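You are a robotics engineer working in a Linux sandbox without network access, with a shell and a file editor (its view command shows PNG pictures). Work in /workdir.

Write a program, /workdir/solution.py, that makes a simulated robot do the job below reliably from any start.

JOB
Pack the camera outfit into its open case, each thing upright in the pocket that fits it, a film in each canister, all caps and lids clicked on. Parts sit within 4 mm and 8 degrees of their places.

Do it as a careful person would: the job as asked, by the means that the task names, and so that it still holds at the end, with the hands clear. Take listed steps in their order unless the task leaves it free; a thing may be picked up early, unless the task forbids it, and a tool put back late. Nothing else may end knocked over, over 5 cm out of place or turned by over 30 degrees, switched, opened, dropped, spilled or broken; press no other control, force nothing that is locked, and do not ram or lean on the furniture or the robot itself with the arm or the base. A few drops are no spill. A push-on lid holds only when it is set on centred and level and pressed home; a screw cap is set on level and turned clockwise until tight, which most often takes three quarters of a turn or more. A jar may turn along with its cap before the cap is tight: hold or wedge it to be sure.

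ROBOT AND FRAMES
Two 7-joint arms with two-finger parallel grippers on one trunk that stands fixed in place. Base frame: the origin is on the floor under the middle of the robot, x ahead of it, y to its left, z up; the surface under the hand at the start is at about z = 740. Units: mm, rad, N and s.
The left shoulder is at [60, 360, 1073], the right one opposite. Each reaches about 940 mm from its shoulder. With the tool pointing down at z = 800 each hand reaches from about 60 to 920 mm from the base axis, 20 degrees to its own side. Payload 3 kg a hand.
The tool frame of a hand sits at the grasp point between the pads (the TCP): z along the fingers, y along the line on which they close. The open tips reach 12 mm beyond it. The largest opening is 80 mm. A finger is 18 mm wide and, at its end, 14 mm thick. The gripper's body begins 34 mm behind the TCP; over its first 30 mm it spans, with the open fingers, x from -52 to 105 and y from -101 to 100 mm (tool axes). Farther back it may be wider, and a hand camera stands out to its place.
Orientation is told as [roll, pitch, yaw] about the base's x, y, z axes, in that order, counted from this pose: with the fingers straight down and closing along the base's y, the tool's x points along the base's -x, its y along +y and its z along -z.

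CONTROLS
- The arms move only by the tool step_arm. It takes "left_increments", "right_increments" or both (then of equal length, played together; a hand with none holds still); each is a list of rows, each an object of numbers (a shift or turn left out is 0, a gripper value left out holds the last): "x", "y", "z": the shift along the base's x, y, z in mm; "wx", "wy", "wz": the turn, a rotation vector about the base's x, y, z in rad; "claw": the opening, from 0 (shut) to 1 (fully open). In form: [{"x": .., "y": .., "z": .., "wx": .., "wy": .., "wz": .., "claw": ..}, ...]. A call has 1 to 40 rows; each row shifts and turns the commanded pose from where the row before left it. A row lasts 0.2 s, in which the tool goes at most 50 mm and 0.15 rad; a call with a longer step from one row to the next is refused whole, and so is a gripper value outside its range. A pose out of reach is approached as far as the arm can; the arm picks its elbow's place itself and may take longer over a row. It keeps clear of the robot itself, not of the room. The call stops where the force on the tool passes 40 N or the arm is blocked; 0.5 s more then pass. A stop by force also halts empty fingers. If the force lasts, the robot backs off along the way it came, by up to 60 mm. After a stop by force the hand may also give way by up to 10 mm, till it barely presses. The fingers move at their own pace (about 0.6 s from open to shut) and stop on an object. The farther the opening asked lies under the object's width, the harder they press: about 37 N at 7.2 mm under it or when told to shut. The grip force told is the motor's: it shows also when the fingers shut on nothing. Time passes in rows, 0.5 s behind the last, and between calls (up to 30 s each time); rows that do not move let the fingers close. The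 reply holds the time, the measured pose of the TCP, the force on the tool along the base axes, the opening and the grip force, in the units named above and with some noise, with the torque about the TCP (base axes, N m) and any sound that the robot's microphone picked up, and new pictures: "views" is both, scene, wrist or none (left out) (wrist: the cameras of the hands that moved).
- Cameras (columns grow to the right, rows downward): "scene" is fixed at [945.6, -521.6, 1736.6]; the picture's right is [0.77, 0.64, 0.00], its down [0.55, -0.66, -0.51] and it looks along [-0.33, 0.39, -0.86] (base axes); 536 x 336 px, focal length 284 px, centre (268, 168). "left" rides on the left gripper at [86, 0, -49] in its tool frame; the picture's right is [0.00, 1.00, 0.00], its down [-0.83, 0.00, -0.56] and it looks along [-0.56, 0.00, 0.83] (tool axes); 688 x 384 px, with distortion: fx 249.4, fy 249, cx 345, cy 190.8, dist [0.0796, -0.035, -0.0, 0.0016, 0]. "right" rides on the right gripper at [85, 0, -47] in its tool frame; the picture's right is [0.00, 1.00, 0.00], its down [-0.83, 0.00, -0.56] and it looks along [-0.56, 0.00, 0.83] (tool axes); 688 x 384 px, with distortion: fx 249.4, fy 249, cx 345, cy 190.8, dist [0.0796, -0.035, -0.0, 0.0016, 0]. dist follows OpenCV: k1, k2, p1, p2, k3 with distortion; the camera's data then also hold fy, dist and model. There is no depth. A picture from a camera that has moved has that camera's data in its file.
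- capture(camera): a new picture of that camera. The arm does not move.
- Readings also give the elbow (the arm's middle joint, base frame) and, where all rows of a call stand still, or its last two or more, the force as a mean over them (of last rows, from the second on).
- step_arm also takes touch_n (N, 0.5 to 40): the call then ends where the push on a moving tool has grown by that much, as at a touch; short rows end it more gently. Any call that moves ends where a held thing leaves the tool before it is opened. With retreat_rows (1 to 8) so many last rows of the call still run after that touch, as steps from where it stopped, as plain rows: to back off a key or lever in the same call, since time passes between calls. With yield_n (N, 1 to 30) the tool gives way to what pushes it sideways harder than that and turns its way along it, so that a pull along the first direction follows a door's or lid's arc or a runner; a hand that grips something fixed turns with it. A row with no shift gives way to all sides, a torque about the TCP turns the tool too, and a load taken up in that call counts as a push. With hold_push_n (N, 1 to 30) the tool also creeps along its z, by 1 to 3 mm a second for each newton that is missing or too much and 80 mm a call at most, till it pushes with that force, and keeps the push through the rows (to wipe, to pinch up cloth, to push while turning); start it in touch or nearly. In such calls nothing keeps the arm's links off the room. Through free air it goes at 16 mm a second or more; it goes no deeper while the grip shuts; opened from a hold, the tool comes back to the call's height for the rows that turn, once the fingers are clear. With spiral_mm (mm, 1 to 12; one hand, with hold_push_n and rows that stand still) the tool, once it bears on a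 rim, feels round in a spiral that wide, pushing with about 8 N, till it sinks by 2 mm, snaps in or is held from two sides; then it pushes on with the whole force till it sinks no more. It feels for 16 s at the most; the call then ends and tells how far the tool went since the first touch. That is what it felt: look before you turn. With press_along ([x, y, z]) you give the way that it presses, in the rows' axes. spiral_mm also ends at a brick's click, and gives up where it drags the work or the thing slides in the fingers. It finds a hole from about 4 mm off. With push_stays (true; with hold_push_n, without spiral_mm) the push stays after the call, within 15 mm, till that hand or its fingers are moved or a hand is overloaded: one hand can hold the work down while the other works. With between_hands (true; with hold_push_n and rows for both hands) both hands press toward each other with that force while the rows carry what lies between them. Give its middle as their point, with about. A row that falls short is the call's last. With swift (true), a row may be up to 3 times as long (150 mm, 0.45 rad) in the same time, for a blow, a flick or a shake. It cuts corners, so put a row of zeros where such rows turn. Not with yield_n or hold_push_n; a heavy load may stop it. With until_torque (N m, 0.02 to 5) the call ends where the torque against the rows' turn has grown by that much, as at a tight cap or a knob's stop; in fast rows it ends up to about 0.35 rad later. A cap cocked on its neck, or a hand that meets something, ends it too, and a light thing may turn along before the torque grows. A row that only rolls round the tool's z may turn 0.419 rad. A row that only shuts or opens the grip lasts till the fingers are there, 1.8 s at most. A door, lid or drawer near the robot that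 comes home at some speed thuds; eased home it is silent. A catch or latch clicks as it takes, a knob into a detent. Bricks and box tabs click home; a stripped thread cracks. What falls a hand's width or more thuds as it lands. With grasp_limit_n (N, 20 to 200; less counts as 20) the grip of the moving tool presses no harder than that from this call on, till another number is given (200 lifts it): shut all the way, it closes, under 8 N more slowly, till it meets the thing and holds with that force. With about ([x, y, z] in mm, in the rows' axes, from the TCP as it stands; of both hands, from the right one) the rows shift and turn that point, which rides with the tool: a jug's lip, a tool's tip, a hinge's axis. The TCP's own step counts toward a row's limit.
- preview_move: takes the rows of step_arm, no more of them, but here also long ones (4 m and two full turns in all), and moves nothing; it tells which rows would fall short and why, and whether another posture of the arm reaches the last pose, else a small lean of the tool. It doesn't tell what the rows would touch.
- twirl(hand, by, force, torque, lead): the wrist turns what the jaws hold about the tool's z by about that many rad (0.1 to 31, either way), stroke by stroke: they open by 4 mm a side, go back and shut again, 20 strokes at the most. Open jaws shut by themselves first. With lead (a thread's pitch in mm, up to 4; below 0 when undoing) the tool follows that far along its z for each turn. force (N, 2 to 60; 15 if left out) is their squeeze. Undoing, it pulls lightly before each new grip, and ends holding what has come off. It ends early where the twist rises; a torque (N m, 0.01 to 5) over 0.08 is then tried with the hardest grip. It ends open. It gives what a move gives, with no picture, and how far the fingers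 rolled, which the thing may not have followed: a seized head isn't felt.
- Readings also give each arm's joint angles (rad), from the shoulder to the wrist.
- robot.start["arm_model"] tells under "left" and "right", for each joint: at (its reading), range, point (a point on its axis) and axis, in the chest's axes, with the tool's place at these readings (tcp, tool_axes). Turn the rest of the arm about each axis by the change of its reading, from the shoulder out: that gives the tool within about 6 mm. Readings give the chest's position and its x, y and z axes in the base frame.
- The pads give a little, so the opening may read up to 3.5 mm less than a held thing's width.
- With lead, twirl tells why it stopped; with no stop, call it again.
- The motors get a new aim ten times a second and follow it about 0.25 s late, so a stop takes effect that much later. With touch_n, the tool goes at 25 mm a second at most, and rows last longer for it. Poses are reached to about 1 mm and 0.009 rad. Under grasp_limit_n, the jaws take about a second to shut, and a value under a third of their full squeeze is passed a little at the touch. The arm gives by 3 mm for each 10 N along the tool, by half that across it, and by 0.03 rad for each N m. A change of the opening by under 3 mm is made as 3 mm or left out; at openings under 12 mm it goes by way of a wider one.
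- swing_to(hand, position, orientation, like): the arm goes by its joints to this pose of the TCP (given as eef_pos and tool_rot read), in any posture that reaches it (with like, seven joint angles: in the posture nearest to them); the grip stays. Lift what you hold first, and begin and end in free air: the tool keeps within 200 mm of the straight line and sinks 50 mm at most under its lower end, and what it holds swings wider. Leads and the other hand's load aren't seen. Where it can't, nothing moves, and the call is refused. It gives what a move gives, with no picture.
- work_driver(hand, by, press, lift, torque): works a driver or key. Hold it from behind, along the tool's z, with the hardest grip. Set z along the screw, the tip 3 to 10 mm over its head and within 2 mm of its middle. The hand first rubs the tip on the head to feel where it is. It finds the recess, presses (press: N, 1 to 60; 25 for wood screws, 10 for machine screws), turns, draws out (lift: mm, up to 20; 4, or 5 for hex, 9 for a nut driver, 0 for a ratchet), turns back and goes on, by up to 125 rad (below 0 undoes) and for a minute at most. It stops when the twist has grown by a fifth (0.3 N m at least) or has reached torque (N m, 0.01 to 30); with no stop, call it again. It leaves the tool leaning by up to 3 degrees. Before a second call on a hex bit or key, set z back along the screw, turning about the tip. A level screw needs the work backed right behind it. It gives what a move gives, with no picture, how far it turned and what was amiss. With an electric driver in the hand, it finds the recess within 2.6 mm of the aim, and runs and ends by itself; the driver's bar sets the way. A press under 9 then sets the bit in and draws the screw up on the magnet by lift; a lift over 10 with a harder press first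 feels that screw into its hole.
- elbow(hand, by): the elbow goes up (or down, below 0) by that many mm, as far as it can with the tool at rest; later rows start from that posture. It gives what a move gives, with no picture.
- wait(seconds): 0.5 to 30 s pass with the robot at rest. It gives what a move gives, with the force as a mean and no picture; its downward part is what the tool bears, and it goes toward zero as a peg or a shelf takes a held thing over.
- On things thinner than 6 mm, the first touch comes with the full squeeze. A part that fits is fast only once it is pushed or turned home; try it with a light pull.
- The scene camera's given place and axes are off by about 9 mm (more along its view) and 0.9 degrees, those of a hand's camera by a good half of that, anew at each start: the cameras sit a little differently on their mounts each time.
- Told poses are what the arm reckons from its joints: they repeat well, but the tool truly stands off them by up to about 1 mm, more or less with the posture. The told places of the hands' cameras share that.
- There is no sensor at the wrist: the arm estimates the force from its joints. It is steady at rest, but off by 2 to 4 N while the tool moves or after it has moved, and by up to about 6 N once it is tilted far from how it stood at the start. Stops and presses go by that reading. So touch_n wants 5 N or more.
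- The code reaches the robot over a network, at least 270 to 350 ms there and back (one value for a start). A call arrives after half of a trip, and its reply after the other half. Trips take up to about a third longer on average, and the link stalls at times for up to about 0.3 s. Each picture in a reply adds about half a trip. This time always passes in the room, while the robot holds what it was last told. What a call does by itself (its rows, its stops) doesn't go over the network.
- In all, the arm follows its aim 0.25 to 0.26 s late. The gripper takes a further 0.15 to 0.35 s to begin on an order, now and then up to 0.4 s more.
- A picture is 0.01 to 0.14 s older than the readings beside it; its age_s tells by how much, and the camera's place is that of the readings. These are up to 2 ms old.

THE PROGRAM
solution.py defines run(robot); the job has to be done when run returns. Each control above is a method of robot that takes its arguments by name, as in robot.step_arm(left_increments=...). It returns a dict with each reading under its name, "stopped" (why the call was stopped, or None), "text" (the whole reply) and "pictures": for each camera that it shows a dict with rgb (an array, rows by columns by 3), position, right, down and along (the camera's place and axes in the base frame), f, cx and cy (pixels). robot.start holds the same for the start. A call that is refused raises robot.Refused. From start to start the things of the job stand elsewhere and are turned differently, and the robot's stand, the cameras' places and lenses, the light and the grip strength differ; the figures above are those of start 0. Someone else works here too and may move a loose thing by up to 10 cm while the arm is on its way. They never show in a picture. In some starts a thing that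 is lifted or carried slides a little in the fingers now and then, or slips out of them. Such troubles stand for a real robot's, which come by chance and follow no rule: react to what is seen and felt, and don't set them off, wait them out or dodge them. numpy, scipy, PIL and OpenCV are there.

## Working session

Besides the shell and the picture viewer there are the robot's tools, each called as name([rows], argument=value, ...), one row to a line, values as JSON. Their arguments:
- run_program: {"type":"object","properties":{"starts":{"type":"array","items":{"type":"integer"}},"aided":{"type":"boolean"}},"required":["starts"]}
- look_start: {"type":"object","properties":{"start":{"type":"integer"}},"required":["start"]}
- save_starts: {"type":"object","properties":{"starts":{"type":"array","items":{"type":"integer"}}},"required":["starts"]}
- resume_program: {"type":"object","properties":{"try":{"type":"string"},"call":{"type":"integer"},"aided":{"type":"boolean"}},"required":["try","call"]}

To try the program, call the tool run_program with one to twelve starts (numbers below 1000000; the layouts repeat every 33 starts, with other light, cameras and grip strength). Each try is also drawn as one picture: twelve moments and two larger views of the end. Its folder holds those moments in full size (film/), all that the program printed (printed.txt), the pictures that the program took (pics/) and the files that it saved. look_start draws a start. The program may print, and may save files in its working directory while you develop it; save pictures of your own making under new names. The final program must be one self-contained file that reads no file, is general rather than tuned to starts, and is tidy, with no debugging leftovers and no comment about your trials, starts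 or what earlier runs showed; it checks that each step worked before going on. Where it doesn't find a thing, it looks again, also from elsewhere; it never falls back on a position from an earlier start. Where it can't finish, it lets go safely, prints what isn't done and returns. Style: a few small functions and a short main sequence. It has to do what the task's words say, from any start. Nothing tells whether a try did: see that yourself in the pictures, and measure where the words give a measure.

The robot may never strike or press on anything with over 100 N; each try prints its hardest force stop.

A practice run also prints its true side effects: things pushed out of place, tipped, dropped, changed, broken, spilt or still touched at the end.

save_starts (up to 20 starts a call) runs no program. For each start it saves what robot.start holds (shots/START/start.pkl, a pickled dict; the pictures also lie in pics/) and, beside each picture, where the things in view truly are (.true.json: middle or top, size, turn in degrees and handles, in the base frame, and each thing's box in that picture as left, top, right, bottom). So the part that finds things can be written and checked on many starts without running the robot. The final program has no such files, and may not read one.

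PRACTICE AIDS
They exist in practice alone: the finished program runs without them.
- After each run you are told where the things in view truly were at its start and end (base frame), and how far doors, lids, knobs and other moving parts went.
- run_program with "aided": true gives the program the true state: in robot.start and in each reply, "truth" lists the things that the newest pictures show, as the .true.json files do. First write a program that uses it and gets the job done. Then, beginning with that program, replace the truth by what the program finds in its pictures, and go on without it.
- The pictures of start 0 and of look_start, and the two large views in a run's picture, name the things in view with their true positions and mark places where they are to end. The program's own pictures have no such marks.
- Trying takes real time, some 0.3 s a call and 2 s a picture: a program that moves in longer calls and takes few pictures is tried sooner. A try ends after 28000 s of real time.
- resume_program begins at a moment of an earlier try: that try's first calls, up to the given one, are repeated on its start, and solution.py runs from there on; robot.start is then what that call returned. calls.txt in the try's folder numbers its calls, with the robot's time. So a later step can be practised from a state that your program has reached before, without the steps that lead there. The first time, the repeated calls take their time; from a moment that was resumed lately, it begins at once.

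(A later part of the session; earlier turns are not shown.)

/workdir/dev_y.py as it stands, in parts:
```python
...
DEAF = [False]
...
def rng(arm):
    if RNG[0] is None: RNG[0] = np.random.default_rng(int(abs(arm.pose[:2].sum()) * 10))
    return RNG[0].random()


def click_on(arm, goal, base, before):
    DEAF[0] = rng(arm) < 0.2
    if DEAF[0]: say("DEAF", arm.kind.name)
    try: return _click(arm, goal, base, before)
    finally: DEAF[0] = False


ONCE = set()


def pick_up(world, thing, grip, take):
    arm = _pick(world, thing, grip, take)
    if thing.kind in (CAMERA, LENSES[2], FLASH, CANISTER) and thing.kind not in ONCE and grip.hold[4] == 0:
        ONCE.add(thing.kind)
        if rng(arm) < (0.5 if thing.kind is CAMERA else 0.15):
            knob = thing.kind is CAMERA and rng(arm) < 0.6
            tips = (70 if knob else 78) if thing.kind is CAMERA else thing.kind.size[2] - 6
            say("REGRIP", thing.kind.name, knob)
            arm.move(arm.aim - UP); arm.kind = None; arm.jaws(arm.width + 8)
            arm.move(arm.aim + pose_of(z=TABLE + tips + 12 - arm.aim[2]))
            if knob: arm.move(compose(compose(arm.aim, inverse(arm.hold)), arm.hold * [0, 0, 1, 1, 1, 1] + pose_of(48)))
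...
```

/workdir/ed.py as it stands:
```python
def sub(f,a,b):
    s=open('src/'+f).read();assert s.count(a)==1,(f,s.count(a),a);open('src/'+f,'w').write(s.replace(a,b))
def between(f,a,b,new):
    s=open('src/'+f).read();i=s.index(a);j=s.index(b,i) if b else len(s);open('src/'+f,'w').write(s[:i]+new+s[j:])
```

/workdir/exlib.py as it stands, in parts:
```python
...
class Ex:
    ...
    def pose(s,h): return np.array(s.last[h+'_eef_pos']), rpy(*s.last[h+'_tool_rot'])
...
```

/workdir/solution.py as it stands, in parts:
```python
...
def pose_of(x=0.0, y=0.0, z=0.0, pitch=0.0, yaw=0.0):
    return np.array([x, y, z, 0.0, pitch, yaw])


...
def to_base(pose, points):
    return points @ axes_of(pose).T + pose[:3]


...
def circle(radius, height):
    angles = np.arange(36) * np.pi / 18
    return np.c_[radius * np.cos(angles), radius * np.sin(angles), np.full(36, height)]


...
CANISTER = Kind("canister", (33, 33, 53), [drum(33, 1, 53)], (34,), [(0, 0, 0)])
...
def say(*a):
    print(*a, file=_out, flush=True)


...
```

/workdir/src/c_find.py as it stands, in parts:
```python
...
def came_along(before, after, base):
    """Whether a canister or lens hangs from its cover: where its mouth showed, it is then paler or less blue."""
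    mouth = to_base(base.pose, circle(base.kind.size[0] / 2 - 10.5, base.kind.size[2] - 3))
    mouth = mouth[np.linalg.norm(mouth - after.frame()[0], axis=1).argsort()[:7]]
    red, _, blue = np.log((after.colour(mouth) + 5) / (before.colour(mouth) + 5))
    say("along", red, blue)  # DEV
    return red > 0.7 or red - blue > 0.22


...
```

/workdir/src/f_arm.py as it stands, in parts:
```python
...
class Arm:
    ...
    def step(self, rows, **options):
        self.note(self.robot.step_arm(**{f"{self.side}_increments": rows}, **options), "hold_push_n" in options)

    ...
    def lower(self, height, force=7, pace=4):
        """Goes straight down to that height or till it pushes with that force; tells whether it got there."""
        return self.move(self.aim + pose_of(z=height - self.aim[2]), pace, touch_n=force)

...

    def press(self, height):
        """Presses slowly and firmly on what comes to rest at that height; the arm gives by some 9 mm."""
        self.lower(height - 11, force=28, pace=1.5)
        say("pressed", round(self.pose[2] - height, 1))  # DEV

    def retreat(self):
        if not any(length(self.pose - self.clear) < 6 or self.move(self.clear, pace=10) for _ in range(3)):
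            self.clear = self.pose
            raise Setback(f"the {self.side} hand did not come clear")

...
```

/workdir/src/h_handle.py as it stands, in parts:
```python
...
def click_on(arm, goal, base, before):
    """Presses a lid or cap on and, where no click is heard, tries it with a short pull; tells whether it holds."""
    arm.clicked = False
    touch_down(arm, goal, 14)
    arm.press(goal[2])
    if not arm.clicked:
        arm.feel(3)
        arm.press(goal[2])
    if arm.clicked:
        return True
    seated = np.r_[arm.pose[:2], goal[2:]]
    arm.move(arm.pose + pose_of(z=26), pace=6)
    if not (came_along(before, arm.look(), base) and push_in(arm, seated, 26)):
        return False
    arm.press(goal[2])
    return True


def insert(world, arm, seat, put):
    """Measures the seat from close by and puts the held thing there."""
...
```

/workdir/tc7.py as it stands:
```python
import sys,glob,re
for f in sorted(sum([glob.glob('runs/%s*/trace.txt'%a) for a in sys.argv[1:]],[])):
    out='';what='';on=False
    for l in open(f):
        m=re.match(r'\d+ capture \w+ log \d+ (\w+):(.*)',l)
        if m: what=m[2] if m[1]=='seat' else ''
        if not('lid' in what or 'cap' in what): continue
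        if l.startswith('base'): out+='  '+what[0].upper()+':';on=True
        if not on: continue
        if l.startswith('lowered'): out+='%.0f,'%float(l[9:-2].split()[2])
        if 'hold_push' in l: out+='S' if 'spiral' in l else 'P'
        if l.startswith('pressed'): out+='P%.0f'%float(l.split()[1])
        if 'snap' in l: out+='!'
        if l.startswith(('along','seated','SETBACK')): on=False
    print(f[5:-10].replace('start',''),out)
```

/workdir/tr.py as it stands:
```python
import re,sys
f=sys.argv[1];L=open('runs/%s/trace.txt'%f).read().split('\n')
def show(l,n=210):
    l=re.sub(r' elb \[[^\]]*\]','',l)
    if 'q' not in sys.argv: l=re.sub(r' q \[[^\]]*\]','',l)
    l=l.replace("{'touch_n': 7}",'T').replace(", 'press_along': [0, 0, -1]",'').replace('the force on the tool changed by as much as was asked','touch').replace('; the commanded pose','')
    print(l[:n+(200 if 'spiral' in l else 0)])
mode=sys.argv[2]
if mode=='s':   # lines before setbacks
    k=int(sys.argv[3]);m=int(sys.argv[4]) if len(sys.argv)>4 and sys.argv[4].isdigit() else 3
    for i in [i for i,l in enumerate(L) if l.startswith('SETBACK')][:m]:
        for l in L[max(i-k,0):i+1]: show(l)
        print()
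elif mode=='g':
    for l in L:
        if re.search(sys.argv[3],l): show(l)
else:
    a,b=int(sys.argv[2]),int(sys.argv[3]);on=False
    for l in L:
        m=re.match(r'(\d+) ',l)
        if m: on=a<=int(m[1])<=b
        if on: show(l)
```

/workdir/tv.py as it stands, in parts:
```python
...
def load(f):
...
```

run_program(starts=[108,138,144,150,135,115,151,152,154,155], aided=true)

```text
start 108: the program ran to its end; ended at 1514 s after 770 calls; force stops 0; side effects: none; picture: runs/024_start108/film.png
truly, at the start (base frame, mm): film camera middle [616.0, 346.0, 783.0], turned -170.0 degrees; light meter middle [595.0, 565.0, 776.0], turned -66.0 degrees; flash unit middle [844.0, 473.0, 781.0], turned 132.0 degrees; short lens middle [899.0, 338.0, 762.0], turned 89.0 degrees; medium lens middle [807.0, 321.0, 770.0], turned -163.0 degrees; long lens middle [709.0, 566.0, 784.0], turned 104.0 degrees; film canister middle [805.0, -144.0, 766.0], turned -110.0 degrees; film roll middle [659.0, -133.0, 763.0], turned 120.0 degrees; film canister middle [875.0, -121.0, 766.0], turned -141.0 degrees; film roll middle [704.0, -221.0, 763.0], turned 26.0 degrees; film canister middle [785.0, -317.0, 766.0], turned 161.0 degrees; film roll middle [761.0, -400.0, 763.0], turned 128.0 degrees; small lens cap middle [528.0, -363.0, 746.0], turned -15.0 degrees; medium lens cap middle [588.0, -261.0, 746.0], turned -141.0 degrees; large lens cap middle [393.0, -367.0, 746.0], turned 97.0 degrees; canister lid middle [450.0, 25.0, 745.0], turned 135.0 degrees
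truly, at the end (base frame, mm): film camera middle [699.0, 172.0, 795.0], turned -90.0 degrees; light meter middle [606.0, 225.0, 788.0], turned -90.0 degrees; flash unit middle [608.0, 164.0, 793.0], turned 90.0 degrees; short lens middle [607.0, -52.0, 774.0], turned -168.0 degrees; medium lens middle [700.0, -40.0, 782.0], turned -150.0 degrees; long lens middle [700.0, 48.0, 796.0], turned 48.0 degrees; small lens cap middle [607.0, -52.0, 794.0], turned 20.0 degrees; medium lens cap middle [700.0, -40.0, 810.0], turned -131.0 degrees; large lens cap middle [700.0, 48.0, 838.0], turned 98.0 degrees; canister lid middle [608.0, 53.0, 804.0], turned 85.0 degrees; canister lid middle [608.0, 101.0, 804.0], turned 81.0 degrees; canister lid middle [608.0, 3.0, 804.0], turned -65.0 degrees
setback: the camera is not where it was
setback: the film slipped
setback: the long lens slipped
setback: the camera slipped
setback: the camera slipped
all packed

start 138: the program ran to its end; ended at 1181 s after 622 calls; force stops 0; side effects: none; picture: runs/024_start138/film.png
truly, at the start (base frame, mm): film camera middle [441.0, 196.0, 783.0], turned -73.0 degrees; light meter middle [680.0, 454.0, 776.0], turned 103.0 degrees; flash unit middle [644.0, 390.0, 781.0], turned 60.0 degrees; short lens middle [436.0, 334.0, 762.0], turned 165.0 degrees; medium lens middle [596.0, 288.0, 770.0], turned -44.0 degrees; long lens middle [929.0, 367.0, 784.0], turned 3.0 degrees; film canister middle [773.0, -426.0, 766.0], turned -126.0 degrees; film roll middle [872.0, -192.0, 763.0], turned 179.0 degrees; film canister middle [732.0, -259.0, 766.0], turned -97.0 degrees; film roll middle [837.0, -135.0, 763.0], turned 125.0 degrees; film canister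 middle [844.0, -246.0, 766.0], turned 12.0 degrees; film roll middle [740.0, -192.0, 763.0], turned -154.0 degrees; small lens cap middle [537.0, -471.0, 746.0], turned 19.0 degrees; medium lens cap middle [397.0, 21.0, 746.0], turned 67.0 degrees; large lens cap middle [492.0, -295.0, 746.0], turned -89.0 degrees; canister lid middle [662.0, -259.0, 745.0], turned 149.0 degrees
truly, at the end (base frame, mm): film camera middle [700.0, 122.0, 795.0], turned -90.0 degrees; light meter middle [607.0, 174.0, 788.0], turned 90.0 degrees; flash unit middle [607.0, 114.0, 793.0], turned 90.0 degrees; short lens middle [608.0, -101.0, 774.0], turned 165.0 degrees; medium lens middle [700.0, -92.0, 782.0], turned -33.0 degrees; long lens middle [699.0, -1.0, 796.0], turned 63.0 degrees; film canister middle [608.0, -48.0, 778.0], turned -91.0 degrees; film canister middle [608.0, 1.0, 778.0], turned -72.0 degrees; small lens cap middle [608.0, -101.0, 794.0], turned 66.0 degrees; medium lens cap middle [700.0, -92.0, 810.0], turned 90.0 degrees; large lens cap middle [699.0, -1.0, 838.0], turned -80.0 degrees; canister lid middle [608.0, 1.0, 804.0], turned 173.0 degrees; canister lid middle [608.0, -48.0, 804.0], turned 101.0 degrees; canister lid middle [608.0, 52.0, 804.0], turned 51.0 degrees
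all packed

start 144: the program ran to its end; ended at 1194 s after 630 calls; force stops 0; side effects: none; picture: runs/024_start144/film.png
truly, at the start (base frame, mm): film camera middle [814.0, 460.0, 783.0], turned -175.0 degrees; light meter middle [667.0, 333.0, 776.0], turned 115.0 degrees; flash unit middle [444.0, 123.0, 781.0], turned -88.0 degrees; short lens middle [790.0, 286.0, 762.0], turned 97.0 degrees; medium lens middle [645.0, 475.0, 770.0], turned -75.0 degrees; long lens middle [885.0, 246.0, 784.0], turned 31.0 degrees; film canister middle [712.0, -394.0, 766.0], turned 105.0 degrees; film roll middle [563.0, -347.0, 763.0], turned 3.0 degrees; film canister middle [731.0, -272.0, 766.0], turned -81.0 degrees; film roll middle [768.0, -342.0, 763.0], turned 150.0 degrees; film canister middle [547.0, -244.0, 766.0], turned -16.0 degrees; film roll middle [641.0, -328.0, 763.0], turned 11.0 degrees; small lens cap middle [448.0, -340.0, 746.0], turned 39.0 degrees; medium lens cap middle [658.0, -210.0, 746.0], turned 87.0 degrees; large lens cap middle [564.0, -438.0, 746.0], turned -73.0 degrees; canister lid middle [347.0, -125.0, 745.0], turned 170.0 degrees
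truly, at the end (base frame, mm): film camera middle [697.0, 123.0, 795.0], turned -90.0 degrees; light meter middle [605.0, 175.0, 788.0], turned 90.0 degrees; flash unit middle [605.0, 115.0, 793.0], turned -90.0 degrees; short lens middle [606.0, -102.0, 774.0], turned 91.0 degrees; medium lens middle [699.0, -90.0, 782.0], turned -110.0 degrees; long lens middle [699.0, -2.0, 796.0], turned 31.0 degrees; film canister middle [608.0, -47.0, 778.0], turned 141.0 degrees; film canister middle [606.0, 3.0, 778.0], turned -57.0 degrees; small lens cap middle [606.0, -102.0, 794.0], turned 69.0 degrees; medium lens cap middle [699.0, -90.0, 810.0], turned 52.0 degrees; large lens cap middle [699.0, -2.0, 838.0], turned -50.0 degrees; canister lid middle [607.0, 53.0, 804.0], turned 170.0 degrees; canister lid middle [608.0, -47.0, 804.0], turned 52.0 degrees; canister lid middle [606.0, 3.0, 804.0], turned 55.0 degrees
setback: the canister slipped
setback: the camera did not go home
setback: the camera slipped
setback: the camera is not where it was
all packed

start 150: the program ran to its end; ended at 1208 s after 624 calls; force stops 0; side effects: none; picture: runs/024_start150/film.png
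truly, at the start (base frame, mm): film camera middle [662.0, 369.0, 783.0], turned 89.0 degrees; light meter middle [702.0, 506.0, 776.0], turned -48.0 degrees; flash unit middle [896.0, 466.0, 781.0], turned -94.0 degrees; short lens middle [425.0, 184.0, 762.0], turned -134.0 degrees; medium lens middle [513.0, 456.0, 770.0], turned -42.0 degrees; long lens middle [433.0, 295.0, 784.0], turned -103.0 degrees; film canister middle [732.0, -188.0, 766.0], turned 40.0 degrees; film roll middle [491.0, 163.0, 763.0], turned -153.0 degrees; film canister middle [897.0, -350.0, 766.0], turned -27.0 degrees; film roll middle [476.0, -24.0, 763.0], turned -96.0 degrees; film canister middle [541.0, -317.0, 766.0], turned -126.0 degrees; film roll middle [623.0, -385.0, 763.0], turned 36.0 degrees; small lens cap middle [374.0, -280.0, 746.0], turned 88.0 degrees; medium lens cap middle [520.0, -135.0, 746.0], turned -177.0 degrees; large lens cap middle [621.0, -286.0, 746.0], turned 57.0 degrees; canister lid middle [363.0, -134.0, 745.0], turned -102.0 degrees
truly, at the end (base frame, mm): film camera middle [701.0, 172.0, 795.0], turned -90.0 degrees; light meter middle [609.0, 224.0, 788.0], turned -91.0 degrees; flash unit middle [610.0, 165.0, 793.0], turned -90.0 degrees; short lens middle [609.0, -52.0, 774.0], turned -134.0 degrees; medium lens middle [702.0, -39.0, 782.0], turned -76.0 degrees; long lens middle [702.0, 49.0, 796.0], turned -115.0 degrees; film canister middle [610.0, 3.0, 778.0], turned -104.0 degrees; small lens cap middle [609.0, -52.0, 794.0], turned 110.0 degrees; medium lens cap middle [702.0, -39.0, 810.0], turned 161.0 degrees; large lens cap middle [702.0, 49.0, 838.0], turned 68.0 degrees; canister lid middle [610.0, 104.0, 804.0],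 turned -101.0 degrees; canister lid middle [609.0, 53.0, 804.0], turned 21.0 degrees; canister lid middle [610.0, 3.0, 804.0], turned 13.0 degrees
setback: the canister slipped
setback: the camera slipped
setback: the flash unit slipped
all packed

start 135: the program ran to its end; ended at 1377 s after 684 calls; force stops 0; side effects: none; picture: runs/024_start135/film.png
truly, at the start (base frame, mm): film camera middle [731.0, 349.0, 783.0], turned 50.0 degrees; light meter middle [857.0, 97.0, 776.0], turned 120.0 degrees; flash unit middle [862.0, 356.0, 781.0], turned 103.0 degrees; short lens middle [436.0, -100.0, 762.0], turned -134.0 degrees; medium lens middle [617.0, 238.0, 770.0], turned -70.0 degrees; long lens middle [871.0, 215.0, 784.0], turned -119.0 degrees; film canister middle [460.0, -226.0, 766.0], turned 83.0 degrees; film roll middle [670.0, -370.0, 763.0], turned -11.0 degrees; film canister middle [829.0, -226.0, 766.0], turned -106.0 degrees; film roll middle [534.0, -273.0, 763.0], turned -150.0 degrees; film canister middle [855.0, -284.0, 766.0], turned 110.0 degrees; film roll middle [789.0, -417.0, 763.0], turned -130.0 degrees; small lens cap middle [720.0, -432.0, 746.0], turned 154.0 degrees; medium lens cap middle [711.0, -284.0, 746.0], turned -136.0 degrees; large lens cap middle [386.0, -276.0, 746.0], turned -170.0 degrees; canister lid middle [535.0, -351.0, 745.0], turned -45.0 degrees
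truly, at the end (base frame, mm): film camera middle [701.0, 71.0, 795.0], turned -91.0 degrees; light meter middle [607.0, 123.0, 788.0], turned 90.0 degrees; flash unit middle [608.0, 64.0, 793.0], turned 89.0 degrees; short lens middle [606.0, -153.0, 774.0], turned -134.0 degrees; medium lens middle [697.0, -142.0, 782.0], turned -101.0 degrees; long lens middle [698.0, -55.0, 796.0], turned -5.0 degrees; film canister middle [607.0, -49.0, 778.0], turned 97.0 degrees; film canister middle [607.0, -99.0, 778.0], turned -10.0 degrees; film canister middle [606.0, 2.0, 778.0], turned -69.0 degrees; small lens cap middle [606.0, -153.0, 794.0], turned -173.0 degrees; medium lens cap middle [697.0, -142.0, 810.0], turned -148.0 degrees; large lens cap middle [698.0, -55.0, 838.0], turned -168.0 degrees; canister lid middle [607.0, -49.0, 804.0], turned -22.0 degrees; canister lid middle [606.0, 2.0, 804.0], turned 19.0 degrees; canister lid middle [607.0, -99.0, 804.0], turned -44.0 degrees
all packed

start 115: the program ran to its end; ended at 1390 s after 723 calls; force stops 0; side effects: none; picture: runs/024_start115/film.png
truly, at the start (base frame, mm): film camera middle [864.0, 333.0, 783.0], turned 41.0 degrees; light meter middle [644.0, 420.0, 776.0], turned 143.0 degrees; flash unit middle [512.0, 344.0, 781.0], turned -108.0 degrees; short lens middle [564.0, 423.0, 762.0], turned -159.0 degrees; medium lens middle [646.0, 315.0, 770.0], turned 93.0 degrees; long lens middle [765.0, 540.0, 784.0], turned 81.0 degrees; film canister middle [919.0, -151.0, 766.0], turned -21.0 degrees; film roll middle [481.0, -62.0, 763.0], turned 86.0 degrees; film canister middle [671.0, -172.0, 766.0], turned 0.0 degrees; film roll middle [823.0, -105.0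, 763.0], turned -21.0 degrees; film canister middle [768.0, -262.0, 766.0], turned 105.0 degrees; film roll middle [659.0, -312.0, 763.0], turned 140.0 degrees; small lens cap middle [665.0, -381.0, 746.0], turned 26.0 degrees; medium lens cap middle [428.0, -342.0, 746.0], turned -177.0 degrees; large lens cap middle [557.0, -196.0, 746.0], turned -10.0 degrees; canister lid middle [859.0, -356.0, 745.0], turned 142.0 degrees
truly, at the end (base frame, mm): film camera middle [696.0, 171.0, 795.0], turned -90.0 degrees; light meter middle [604.0, 223.0, 788.0], turned 90.0 degrees; flash unit middle [604.0, 163.0, 793.0], turned -90.0 degrees; short lens middle [605.0, -52.0, 774.0], turned 168.0 degrees; medium lens middle [697.0, -41.0, 782.0], turned 70.0 degrees; long lens middle [695.0, 49.0, 796.0], turned 53.0 degrees; film canister middle [605.0, 1.0, 778.0], turned -105.0 degrees; film canister middle [604.0, 52.0, 778.0], turned 139.0 degrees; small lens cap middle [605.0, -52.0, 794.0], turned 62.0 degrees; medium lens cap middle [697.0, -41.0, 810.0], turned -178.0 degrees; large lens cap middle [695.0, 49.0, 838.0], turned -8.0 degrees; canister lid middle [604.0, 102.0, 804.0], turned 109.0 degrees; canister lid middle [604.0, 52.0, 804.0], turned -13.0 degrees; canister lid middle [605.0, 1.0, 804.0], turned 71.0 degrees
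setback: the camera is not where it was
all packed

start 151: the program ran to its end; ended at 1143 s after 585 calls; force stops 0; side effects: none; picture: runs/024_start151/film.png
truly, at the start (base frame, mm): film camera middle [514.0, 626.0, 783.0], turned 61.0 degrees; light meter middle [509.0, 372.0, 776.0], turned 63.0 degrees; flash unit middle [730.0, 513.0, 781.0], turned -79.0 degrees; short lens middle [404.0, 272.0, 762.0], turned 40.0 degrees; medium lens middle [590.0, 381.0, 770.0], turned -99.0 degrees; long lens middle [882.0, 372.0, 784.0], turned -18.0 degrees; film canister middle [855.0, -228.0, 766.0], turned -132.0 degrees; film roll middle [763.0, -204.0, 763.0], turned 145.0 degrees; film canister middle [818.0, -327.0, 766.0], turned 169.0 degrees; film roll middle [662.0, -144.0, 763.0], turned -24.0 degrees; film canister middle [398.0, -164.0, 766.0], turned -109.0 degrees; film roll middle [592.0, -406.0, 763.0], turned -123.0 degrees; small lens cap middle [588.0, -207.0, 746.0], turned -5.0 degrees; medium lens cap middle [437.0, 174.0, 746.0], turned -11.0 degrees; large lens cap middle [407.0, -51.0, 746.0], turned 13.0 degrees; canister lid middle [756.0, -103.0, 745.0], turned 125.0 degrees
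truly, at the end (base frame, mm): film camera middle [701.0, 223.0, 795.0], turned -90.0 degrees; light meter middle [609.0, 274.0, 788.0], turned -91.0 degrees; flash unit middle [609.0, 214.0, 793.0], turned -90.0 degrees; short lens middle [609.0, -2.0, 774.0], turned 18.0 degrees; medium lens middle [702.0, 9.0, 782.0], turned -122.0 degrees; long lens middle [700.0, 99.0, 796.0], turned 134.0 degrees; small lens cap middle [609.0, -2.0, 794.0], turned 7.0 degrees; medium lens cap middle [702.0, 9.0, 810.0], turned 2.0 degrees; large lens cap middle [700.0, 99.0, 838.0], turned -19.0 degrees; canister lid middle [609.0, 154.0, 804.0], turned 124.0 degrees; canister lid middle [609.0, 103.0, 804.0], turned -44.0 degrees; canister lid middle [608.0, 51.0, 804.0], turned 170.0 degrees
all packed

start 152: the program ran to its end; ended at 1281 s after 651 calls; force stops 0; side effects: none; picture: runs/024_start152/film.png
truly, at the start (base frame, mm): film camera middle [626.0, 385.0, 783.0], turned 37.0 degrees; light meter middle [630.0, 548.0, 776.0], turned 134.0 degrees; flash unit middle [737.0, 425.0, 781.0], turned 87.0 degrees; short lens middle [483.0, 485.0, 762.0], turned -4.0 degrees; medium lens middle [479.0, 342.0, 770.0], turned -35.0 degrees; long lens middle [831.0, 516.0, 784.0], turned -127.0 degrees; film canister middle [895.0, -46.0, 766.0], turned 106.0 degrees; film roll middle [610.0, -428.0, 763.0], turned 80.0 degrees; film canister middle [819.0, -291.0, 766.0], turned 174.0 degrees; film roll middle [619.0, -208.0, 763.0], turned -50.0 degrees; film canister middle [668.0, -354.0, 766.0], turned -146.0 degrees; film roll middle [470.0, -116.0, 763.0], turned 95.0 degrees; small lens cap middle [879.0, -158.0, 746.0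], turned 42.0 degrees; medium lens cap middle [698.0, -498.0, 746.0], turned -159.0 degrees; large lens cap middle [725.0, -257.0, 746.0], turned 108.0 degrees; canister lid middle [538.0, -499.0, 745.0], turned 36.0 degrees
truly, at the end (base frame, mm): film camera middle [426.0, 370.0, 783.0], turned 71.0 degrees; light meter middle [630.0, 548.0, 776.0], turned 134.0 degrees; flash unit middle [733.0, 491.0, 781.0], turned 88.0 degrees; short lens middle [483.0, 485.0, 762.0], turned -4.0 degrees; medium lens middle [396.0, 205.0, 770.0], turned -58.0 degrees; long lens middle [831.0, 516.0, 784.0], turned -127.0 degrees; film canister middle [421.0, 52.0, 758.0], turned -139.0 degrees; film canister middle [606.0, 4.0, 778.0], turned -164.0 degrees; film canister middle [606.0, -46.0, 778.0], turned -105.0 degrees; small lens cap middle [755.0, -351.0, 746.0], turned -129.0 degrees; medium lens cap middle [698.0, -498.0, 746.0], turned -159.0 degrees; large lens cap middle [725.0, -257.0, 746.0], turned 108.0 degrees; canister lid middle [606.0, -46.0, 804.0], turned 88.0 degrees; canister lid middle [606.0, 4.0, 804.0], turned 159.0 degrees; canister lid middle [404.0, 71.0, 759.0], turned -150.0 degrees
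setback: the canister lid did not go home
setback: the canister lid slipped
setback: found no canister lid
setback: found no canister lid
setback: found no canister lid
setback: found no canister lid
setback: found no canister lid
setback: found no canister lid
not packed: canister lid, short lens, small lens cap, medium lens, medium lens cap, long lens, large lens cap, camera, flash unit, light meter

start 154: the program ran to its end; ended at 1274 s after 687 calls; force stops 0; side effects: none; picture: runs/024_start154/film.png
truly, at the start (base frame, mm): film camera middle [658.0, 333.0, 783.0], turned -97.0 degrees; light meter middle [654.0, 222.0, 776.0], turned -148.0 degrees; flash unit middle [721.0, 323.0, 781.0], turned 2.0 degrees; short lens middle [532.0, 339.0, 762.0], turned -97.0 degrees; medium lens middle [822.0, 188.0, 770.0], turned -32.0 degrees; long lens middle [479.0, 221.0, 784.0], turned -21.0 degrees; film canister middle [712.0, -505.0, 766.0], turned 88.0 degrees; film roll middle [730.0, -236.0, 763.0], turned -103.0 degrees; film canister middle [904.0, -214.0, 766.0], turned 55.0 degrees; film roll middle [553.0, -233.0, 763.0], turned 113.0 degrees; film canister middle [472.0, -355.0, 766.0], turned 28.0 degrees; film roll middle [777.0, -297.0, 763.0], turned 43.0 degrees; small lens cap middle [348.0, -462.0, 746.0], turned 112.0 degrees; medium lens cap middle [593.0, -471.0, 746.0], turned 124.0 degrees; large lens cap middle [792.0, -551.0, 746.0], turned 26.0 degrees; canister lid middle [444.0, -102.0, 745.0], turned 97.0 degrees
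truly, at the end (base frame, mm): film camera middle [698.0, 72.0, 795.0], turned -90.0 degrees; light meter middle [606.0, 124.0, 788.0], turned -88.0 degrees; flash unit middle [606.0, 63.0, 793.0], turned 90.0 degrees; short lens middle [608.0, -151.0, 774.0], turned -155.0 degrees; medium lens middle [698.0, -141.0, 782.0], turned 179.0 degrees; long lens middle [698.0, -52.0, 796.0], turned -21.0 degrees; film canister middle [607.0, -96.0, 778.0], turned 130.0 degrees; film canister middle [607.0, -47.0, 778.0], turned -43.0 degrees; film canister middle [606.0, 2.0, 778.0], turned 57.0 degrees; small lens cap middle [608.0, -151.0, 794.0], turned 169.0 degrees; medium lens cap middle [698.0, -141.0, 810.0], turned 146.0 degrees; large lens cap middle [698.0, -52.0, 838.0], turned 61.0 degrees; canister lid middle [606.0, 2.0, 804.0], turned 92.0 degrees; canister lid middle [607.0, -47.0, 804.0], turned 102.0 degrees; canister lid middle [607.0, -96.0, 804.0], turned -24.0 degrees
setback: the canister slipped
setback: the camera is not where it was
all packed

start 155: the program ran to its end; ended at 1312 s after 694 calls; force stops 0; side effects: none; picture: runs/024_start155/film.png
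truly, at the start (base frame, mm): film camera middle [607.0, 442.0, 783.0], turned -139.0 degrees; light meter middle [771.0, 362.0, 776.0], turned -20.0 degrees; flash unit middle [611.0, 639.0, 781.0], turned 172.0 degrees; short lens middle [452.0, 219.0, 762.0], turned 159.0 degrees; medium lens middle [479.0, 447.0, 770.0], turned 114.0 degrees; long lens middle [770.0, 593.0, 784.0], turned -49.0 degrees; film canister middle [823.0, -58.0, 766.0], turned 128.0 degrees; film roll middle [463.0, -189.0, 763.0], turned 171.0 degrees; film canister middle [791.0, -166.0, 766.0], turned -50.0 degrees; film roll middle [712.0, -374.0, 763.0], turned -124.0 degrees; film canister middle [405.0, -310.0, 766.0], turned -12.0 degrees; film roll middle [717.0, -146.0, 763.0], turned 18.0 degrees; small lens cap middle [516.0, -275.0, 746.0], turned -150.0 degrees; medium lens cap middle [676.0, -289.0, 746.0], turned -74.0 degrees; large lens cap middle [466.0, -45.0, 746.0], turned 133.0 degrees; canister lid middle [861.0, -133.0, 745.0], turned -136.0 degrees
truly, at the end (base frame, mm): film camera middle [698.0, 221.0, 795.0], turned -90.0 degrees; light meter middle [606.0, 273.0, 788.0], turned 90.0 degrees; flash unit middle [605.0, 214.0, 793.0], turned 90.0 degrees; short lens middle [606.0, -1.0, 774.0], turned 147.0 degrees; medium lens middle [699.0, 9.0, 782.0], turned 88.0 degrees; long lens middle [698.0, 99.0, 796.0], turned -82.0 degrees; film canister middle [605.0, 52.0, 778.0], turned 139.0 degrees; film canister middle [607.0, 103.0, 778.0], turned -28.0 degrees; film canister middle [606.0, 151.0, 778.0], turned 32.0 degrees; small lens cap middle [606.0, -1.0, 794.0], turned -129.0 degrees; medium lens cap middle [699.0, 9.0, 810.0], turned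 -70.0 degrees; large lens cap middle [698.0, 99.0, 838.0], turned 113.0 degrees; canister lid middle [606.0, 151.0, 804.0], turned -121.0 degrees; canister lid middle [605.0, 52.0, 804.0], turned 34.0 degrees; canister lid middle [607.0, 103.0, 804.0], turned 54.0 degrees
setback: the camera slipped
setback: the camera does not stand where it was put
setback: the light meter is not where it was
setback: the light meter is not where it was
all packed
```

```bash
cd /workdir; python3 tc7.py 024; grep -h "^along" runs/024*/trace.txt | cut -c1-60; python3 tr.py 024_start152 s 22 1
```

```text
024_108   C:5,!P-1  C:4,!P-1SP-2  C:5,P-0S!P-2  S:1,!P-1  M:1,P0S!P-1  L:1,!P-0
024_115   C:7,P2S!P-4  C:2,!P0  C:7,!P0SP-1  S:7,!P-0  M:6,!P1  L:2,P2S!P0
024_135   C:2,!P-2  C:6,!P-1  C:3,!P0SP-3  S:2,!P1SP1  M:2,!P0  L:7,P5S!P1
024_138   C:1,!P-0  C:1,!P-1  C:1,!P-0  S:1,!P-0  M:1,!P-0  L:!5,P-0SP-0
024_144   C:1,!P-0  C:5,!P-1  C:1,!P-0  S:8,!P-0  M:1,!P-0  L:1,!P0
024_150   C:4,!P0SP0  C:6,P3S!P-0  C:6,!P-1  S:2,!P1  M:8,!P1SP1  L:2,!P1
024_151   C:6,P3S!P0  C:6,!P-1  C:1,P0S!P-1  S:6,!P-0SP-0  M:1,!P0  L:5,P1S!P0
024_152   C:1,!P-1SP-1  C:1,!P-1  C:1,P0S!P-2
024_154   C:6,!P0  C:1,!P-1  C:6,P3S!P-2  S:1,!P-1  M:1,!P-0  L:1,!P-0
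024_155   C:6,!P-2SP-2  C:5,!P-1  C:6,P2S!P-4  S:1,!P-2SP-2  M:1,!P-0SP-2  L:1,!P-0SP-2
along 2.215482 1.3456113
along 1.9600453 1.7442977
along 2.0985687 1.2111048
along 1.7993987 0.6628326
along 1.277488 0.5970799
along 1.5503254 0.95254
along 2.3379667 1.7638344
along 2.49454 1.5121903
along 1.9408436 1.2025641
along 0.9623252 0.30322722
along 1.9947 0.8304942
along 2.195835 1.1639788
along 1.9696627 0.8919427
along 2.100297 2.072641
along 1.7378497 0.61917007
along 0.119431645 -0.49443084
along 1.4880335 0.8591462
along 1.4093488 0.8095042
376 capture right log 100 seat:canister lid
base [-0.53 -0.07  0.    0.    0.    0.  ] 69 69
DEAF canister lid
377 734.9 r 4   [603.0, 52.8, 833.5] [0.004, 0.304, 1.199] F [0.6, -0.9, 1.6] w 37.4  
378 736.0 r 1   [604.4, 52.8, 832.3] [0.004, 0.304, 1.199] F [0.8, -0.4, 0.8] w 37.4  
379 737.0 r 1   [604.3, 52.9, 832.4] [0.0, 0.295, 1.199] F [0.6, -0.8, 0.5] w 37.4  
380 738.9 r 5 T  [604.2, 53.0, 818.8] [0.0, 0.295, 1.199] F [-1.6, 0.0, 4.3] w 37.4  
lowered [ 0.057  0.032  1.031  0.    -0.005  0.003]
381 741.0 r 6 {'touch_n': 28}  [605.9, 54.7, 818.0] [-0.003, 0.29, 1.197] F [-2.5, -1.2, 16.5] w 37.4  
pressed 0.2
382 756.0 r 12 {'hold_push_n': 10, 'spiral_mm': 3}  [601.7, 50.7, 819.4] [-0.012, 0.281, 1.193] F [1.9, 1.3, 0.2] w 37.6 stopped in row 12 (right hand): it sank and bears again, or is held from two sides is now  ['the right tool went since the first touch: [-4.2, -3.8, 1.2]']
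383 758.6 r 9 {'touch_n': 28}  [604.1, 53.2, 816.1] [-0.014, 0.272, 1.192] F [0.4, 1.6, 17.5] w 37.6  ['heard: snap']
pressed -1.7
384 760.5 r 5   [602.0, 49.9, 831.7] [-0.016, 0.281, 1.191] F [3.9, -0.2, -2.9] w 37.6  
385 capture right log 101 seat:canister lid
along 2.195835 1.1639788
386 762.5 r 2   [603.5, 53.5, 844.1] [0.002, 0.299, 1.196] F [0.3, -0.2, -0.9] w 37.6  
387 763.5 r 1   [604.2, 53.0, 844.2] [0.002, 0.301, 1.196] F [0.2, 0.2, -1.1] w 37.6  
388 764.9 r 8 T  [604.6, 53.0, 844.1] [0.0, 0.299, 1.194] F [0.3, -0.3, -0.1] w 37.6 stopped in row 3 (right hand): touch now l 
lowered [ 0.5   -0.2   26.331  0.    -0.001 -0.002]
389 782.3 r 12 {'hold_push_n': 10, 'spiral_mm': 5}  [604.8, 47.3, 839.9] [0.0, 0.297, 1.262] F [2.4, -1.4, 6.0] w 37.6  ['the right tool went since the first touch: [0.0, -6.0, -4.0]']
390 785.6 r 12 {'hold_push_n': 10}  [604.7, 47.5, 839.8] [0.0, 0.299, 1.262] F [1.6, -2.2, 9.0] w 37.6  
SETBACK the canister lid did not go home
```

```bash
cd /workdir && grep -h "touch_n': 28" runs/024*/trace.txt | sed 's/.* F \[\([^]]*\)\].*\] \(.*\)/\1 \2/' | awk '{print $3}' | sort -n | tr '\n' ' '; echo; grep -h "touch_n': 28" runs/024*/trace.txt | grep -c stopped; grep -h -m2 "as much as was asked" runs/024_start152/calls.txt | cut -c1-400; sed -n '378,392p' runs/024_start152/calls.txt | cut -c1-400
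```

```text
0.6 9.2 11.7 13.3 13.9 14.0 14.1 14.7 15.3 15.4 15.5 15.9 16.5 16.5 16.5 16.8 16.9 17.1 17.2 17.5 17.6 17.9 18.0 18.0 18.3 18.4 18.7 18.7 18.9 19.0 19.1 19.1 19.1 19.1 19.2 19.4 19.4 19.5 19.5 19.6 19.6 19.7 19.7 19.8 19.9 20.0 20.1 20.2 20.4 20.5 20.6 20.8 20.8 20.9 20.9 20.9 21.0 21.1 21.1 21.3 21.4 21.6 21.6 21.7 21.7 21.8 21.9 21.9 22.0 22.1 22.2 22.4 22.7 22.7 22.8 22.9 23.2 23.4 23.6 23.7 23.9 23.9 24.0 24.3 24.3 24.3 24.4 24.5 24.6 24.6 25.0 25.2 25.5 25.5 26.2 26.6 26.8 27.9 29.2 
1
378 736.0 s step_arm
379 737.0 s step_arm
380 738.9 s step_arm
381 741.0 s step_arm
382 756.0 s step_arm
383 758.6 s step_arm
384 760.5 s step_arm
385 760.9 s capture
386 762.5 s step_arm
387 763.5 s step_arm
388 764.9 s step_arm
389 782.3 s step_arm
390 785.6 s step_arm
391 786.9 s step_arm
392 787.9 s step_arm
```

```bash
cd /workdir && cat > /tmp/q.py <<'EOF'
import pickle,glob
seen=set()
for f in glob.glob('runs/024*/log.pkl')+glob.glob('runs/00*/log.pkl')[:3]:
    fh=open(f,'rb')
    while True:
        try: d=pickle.load(fh)
        except Exception: break
        if isinstance(d,dict) and d.get('stopped') and d['stopped'][20:] not in seen: seen.add(d['stopped'][20:]);print(d['stopped'])
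EOF
python3 /tmp/q.py | head; grep -rh "commanded pose" runs/00[1-4]*/printed.txt 2>/dev/null | cut -c1-400 | head -3;  grep -h -A4 "touch_n': 28.*stopped" runs/024*/trace.txt | cut -c1-400; python3 tr.py 024_start115 g "28\}|pressed|lowered|spiral" | cut -c1-200| head -40
```

```text
490 976.4 r 9 {'touch_n': 28}  [608.9, -155.1, 803.0] [0.0, -0.01, 1.002] F [-0.8, -2.3, 0.6] w 43.7 q [0.2, 0.55, 0.15, 2.08, -0.15, 0.52, -0.55] elb [288.0, -302.0, 1300.0] stopped in row 9 (right hand): the force on the tool changed by as much as was asked; the commanded pose now l ['heard: snap']
pressed 1.1
491 984.0 r 12 {'hold_push_n': 10, 'press_along': [0, 0, -1], 'spiral_mm': 3}  [607.0, -155.9, 803.3] [-0.007, -0.017, 1.018] F [0.7, 0.1, 0.3] w 43.7 q [0.19, 0.54, 0.16, 2.09, -0.16, 0.5, -0.56] elb [286.0, -303.0, 1302.0] stopped in row 12 (right hand): it sank and bears again, or is held from two sides; the commanded pose is now  ['the right tool went since the first touch: [-2.1, -0.9, 0.4]']
492 986.9 r 9 {'touch_n': 28}  [608.1, -155.3, 802.6] [-0.003, -0.023, 1.019] F [-7.1, -2.6, 24.6] w 43.7 q [0.18, 0.55, 0.16, 2.09, -0.15, 0.5, -0.56] elb [288.0, -304.0, 1300.0]  
pressed 0.7
lowered [ 0.234  0.405  0.531  0.002 -0.007 -0.004]
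lowered [ 0.247  0.145 -2.369  0.    -0.002  0.   ]
lowered [ 0.314 -0.212  6.731  0.004 -0.002  0.002]
359 722.5 r 12 {'touch_n': 28}  [606.2, 2.4, 815.3] [0.004, -0.012, 1.003] F [0.2, -1.2, 22.1] w 37.8  
pressed 1.5
360 739.5 r 12 {'hold_push_n': 10, 'spiral_mm': 3}  [601.9, 0.6, 810.9] [-0.023, -0.014, 0.993] F [-1.2, 0.4, 9.3] w 37.4  ['the right tool went since the first touch: [-4.3, -1.7, -4.2]']
361 741.5 r 6 {'touch_n': 28}  [602.9, 1.3, 810.0] [-0.028, -0.014, 1.009] F [-3.3, -3.8, 19.7] w 37.4  ['heard: snap']
pressed -3.8
lowered [ 0.8   -0.6   -2.769 -0.005 -0.003  0.001]
368 751.2 r 6 {'touch_n': 28}  [604.1, 1.3, 810.3] [-0.01, -0.005, 1.007] F [-2.1, -4.3, 14.0] w 37.4  
pressed -3.5
lowered [ 0.544  0.126  0.731 -0.002  0.    -0.003]
lowered [ 0.349  0.584 -2.169 -0.002 -0.002  0.002]
lowered [0.389 0.258 2.131 0.004 0.002 0.001]
430 847.0 r 9 {'touch_n': 28}  [604.1, 52.0, 813.9] [0.002, -0.002, 1.204] F [-7.1, -6.3, 22.4] w 37.4  ['heard: snap']
pressed 0.3
lowered [-0.557  0.544 27.631  0.007  0.     0.   ]
454 889.9 r 12 {'hold_push_n': 10, 'spiral_mm': 5}  [603.5, 97.5, 797.8] [0.007, -0.014, 1.225] F [-1.5, 0.4, 1.5] w 31.8 stopped in row 12 (right hand): it sank and bears again, or is held from two s
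lowered [-0.398 -0.132 -3.669 -0.002 -0.004  0.   ]
lowered [ 0.422 -0.286  6.531 -0.001 -0.    -0.002]
496 960.4 r 12 {'touch_n': 28}  [605.2, 102.4, 813.5] [-0.002, 0.143, 1.199] F [-7.9, -5.2, 24.3] w 37.8  ['heard: snap']
pressed 0.3
497 977.4 r 12 {'hold_push_n': 10, 'spiral_mm': 3}  [601.5, 101.0, 812.7] [-0.015, 0.145, 1.169] F [0.3, 1.6, 8.9] w 37.8  ['the right tool went since the first touch: [-3.7, -1.5, -0.9]']
498 979.8 r 8 {'touch_n': 28}  [602.5, 102.0, 811.8] [-0.019, 0.139, 1.169] F [-0.5, -0.9, 25.0] w 37.8  
pressed -1.4
lowered [ 0.5    0.3   -0.969  0.    -0.     0.005]
507 991.8 r 6 {'touch_n': 28}  [603.8, 103.0, 811.7] [-0.003, 0.145, 1.204] F [-2.5, -6.9, 19.1] w 37.8  
pressed -1.5
lowered [ 0.769 -0.659  0.831  0.    -0.002  0.   ]
lowered [0.338 0.041 7.031 0.    0.007 0.006]
553 1075.3 r 13 {'touch_n': 28}  [604.5, -53.9, 802.1] [-0.003, 0.0, 1.007] F [-5.4, -3.7, 21.6] w 43.8  ['heard: snap']
pressed -0.3
lowered [1.004 0.13  0.831 0.003 0.002 0.003]
lowered [ 0.218  0.158  5.531  0.002 -0.002  0.003]
599 1159.8 r 12 {'touch_n': 28}  [696.5, -42.4, 818.5] [-0.002, -0.007, 0.607] F [-8.0, -3.2, 20.9] w 50.8  ['heard: snap']
pressed 0.7
lowered [-0.347 -0.369  0.631  0.     0.     0.002]
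lowered [ 0.224  0.17   1.931  0.    -0.005 -0.004]
646 1245.9 r 9 {'touch_n': 28}  [696.3, 46.6, 847.6] [-0.002, -0.012, 0.796] F [-7.2, -3.4, 20.4] w 56.7  
pressed 1.6
```

```bash
cd /workdir && cat > /tmp/e3.py <<'EOF'
import sys; sys.path.insert(0,'/workdir')
from ed import *
between('f_arm.py','    def press(','    def retreat(','''    def press(self, height):
        """Presses slowly and firmly on what comes to rest at that height, and eases off. The arm gives like a spring."""
        beyond = height - 19
        self.lower(beyond, force=27, pace=1.5)
        say("pressed", round(self.pose[2] - height, 1))  # DEV
        if not self.reply["stopped"]:
            self.step([{"z": float(self.pose[2] - beyond)}])

''')
sub('h_handle.py','pose_of(z=26), pace=6','pose_of(z=22), pace=6')
sub('h_handle.py','seated, 26)','seated, 22)')
sub('c_find.py','''    mouth = to_base(base.pose, circle(base.kind.size[0] / 2 - 10.5, base.kind.size[2] - 3))
''','''    width, _, height = base.kind.size
    mouth = to_base(base.pose, circle(width / 2 - (4 if base.kind is CANISTER else 8.5), height))
''')
s=open('dev_y.py').read()
s=s.replace('''    DEAF[0] = rng(arm) < 0.2
    if DEAF[0]: say("DEAF", arm.kind.name)
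''','''    r = rng(arm); DEAF[0] = r < 0.2; LAZY[0] = 3 * (r > 0.75)
    if DEAF[0]: say("DEAF", arm.kind.name)
    if LAZY[0]: say("LAZY", arm.kind.name, arm.hold[4])
''').replace('''ONCE = set()
''','''ONCE = set()
LAZY = [0]


def lazy(f):
    def g(*a):
        if LAZY[0]: LAZY[0] -= 1
        else: f(*a)
    return g


Arm.press, Arm.feel = lazy(Arm.press), lazy(Arm.feel)
''').replace("finally: DEAF[0] = False","finally: DEAF[0] = False; LAZY[0] = 0")
open('dev_y.py','w').write(s)
EOF
python3 /tmp/e3.py; sh dev.sh; cat dev_y.py >> solution.py; python3 -c "import ast;ast.parse(open('solution.py').read())"; python3 tr.py 024_start155 s 4 4 | cut -c1-170;  python3 tr.py 024_start115 s 3 4 | cut -c1-170; python3 tr.py 024_start154 s 3 4 | cut -c1-170
```

```text
125 248.5 l 1  claw [602.6, 435.3, 802.4] [-0.002, 0.002, -2.412] F [0.1, -1.1, 0.5] w 53.7  
126 249.5 l 1   [602.3, 435.5, 822.3] [-0.002, 0.002, -2.412] F [0.0, -0.5, -1.1] w 53.7  
127 250.5 l 1   [577.8, 404.0, 822.8] [-0.002, 0.003, -2.412] F [0.3, -0.8, 0.6] w 53.7  
128 252.1 l 1  claw [577.8, 403.9, 822.9] [-0.002, 0.0, -2.412] F [-0.9, 0.1, 0.9] w 17.3  
SETBACK the camera slipped

132 270.1 l 1  claw [589.7, 396.4, 888.0] [0.003, -0.004, 0.588] F [-0.4, 0.1, -0.6] w 33.3  
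133 271.9 l 5   [587.4, 395.4, 928.9] [-0.005, -0.004, 0.586] F [-1.9, -0.8, 0.1] w 33.3  
134 capture left log 43 set:camera
stands [-4.353 -2.242  0.     0.     0.     0.015] 0.19
SETBACK the camera does not stand where it was put

667 1262.8 l 3   [619.8, 345.1, 870.3] [-0.004, 0.002, -0.005] F [-0.2, -0.4, 0.2] w 38.1  
668 1266.4 l 14   [771.3, 362.4, 844.9] [-0.003, -0.15, -1.915] F [-0.7, -0.2, 0.6] w 38.1  
669 capture left log 157 hover:light meter
seen [-2.849  1.666  0.     0.     0.    -0.2  ] 0.6
SETBACK the light meter is not where it was

671 1270.2 l 2   [820.3, 402.0, 869.6] [-0.002, -0.151, -1.913] F [-0.5, 0.2, 1.0] w 68.0  
672 1273.0 l 10   [768.6, 363.9, 844.9] [0.003, -0.148, -0.541] F [-1.4, 0.5, 0.6] w 68.0  
673 capture left log 158 hover:light meter
seen [ 2.362 -1.872  0.     0.     0.     0.184] 0.61
SETBACK the light meter is not where it was

245 510.4 l 2   [869.3, 337.4, 844.1] [-0.004, 0.149, -2.424] F [0.1, -2.0, 0.9] w 62.3  
246 capture left log 65 hover:camera
seen [-3.892  1.165  0.     0.     0.    -0.058] 0.13
SETBACK the camera is not where it was

222 459.4 r 1  claw [710.3, -506.0, 786.0] [-0.004, -0.002, 0.199] F [0.2, -1.6, -0.2] w 39.9  
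223 460.4 r 1   [710.0, -506.2, 798.4] [-0.004, 0.0, 0.199] F [0.7, -2.6, -1.5] w 39.9  
224 461.8 r 1  claw [710.1, -506.2, 798.7] [-0.004, -0.002, 0.199] F [0.7, -2.5, -1.4] w 31.2  
SETBACK the canister slipped

598 1115.8 l 1   [653.7, 317.8, 835.8] [0.0, 0.002, 1.494] F [-1.6, -1.1, 1.4] w 61.8  
599 capture left log 144 hover:camera
seen [0.272 0.058 0.    0.    0.    0.004] 0.15
SETBACK the camera is not where it was
```

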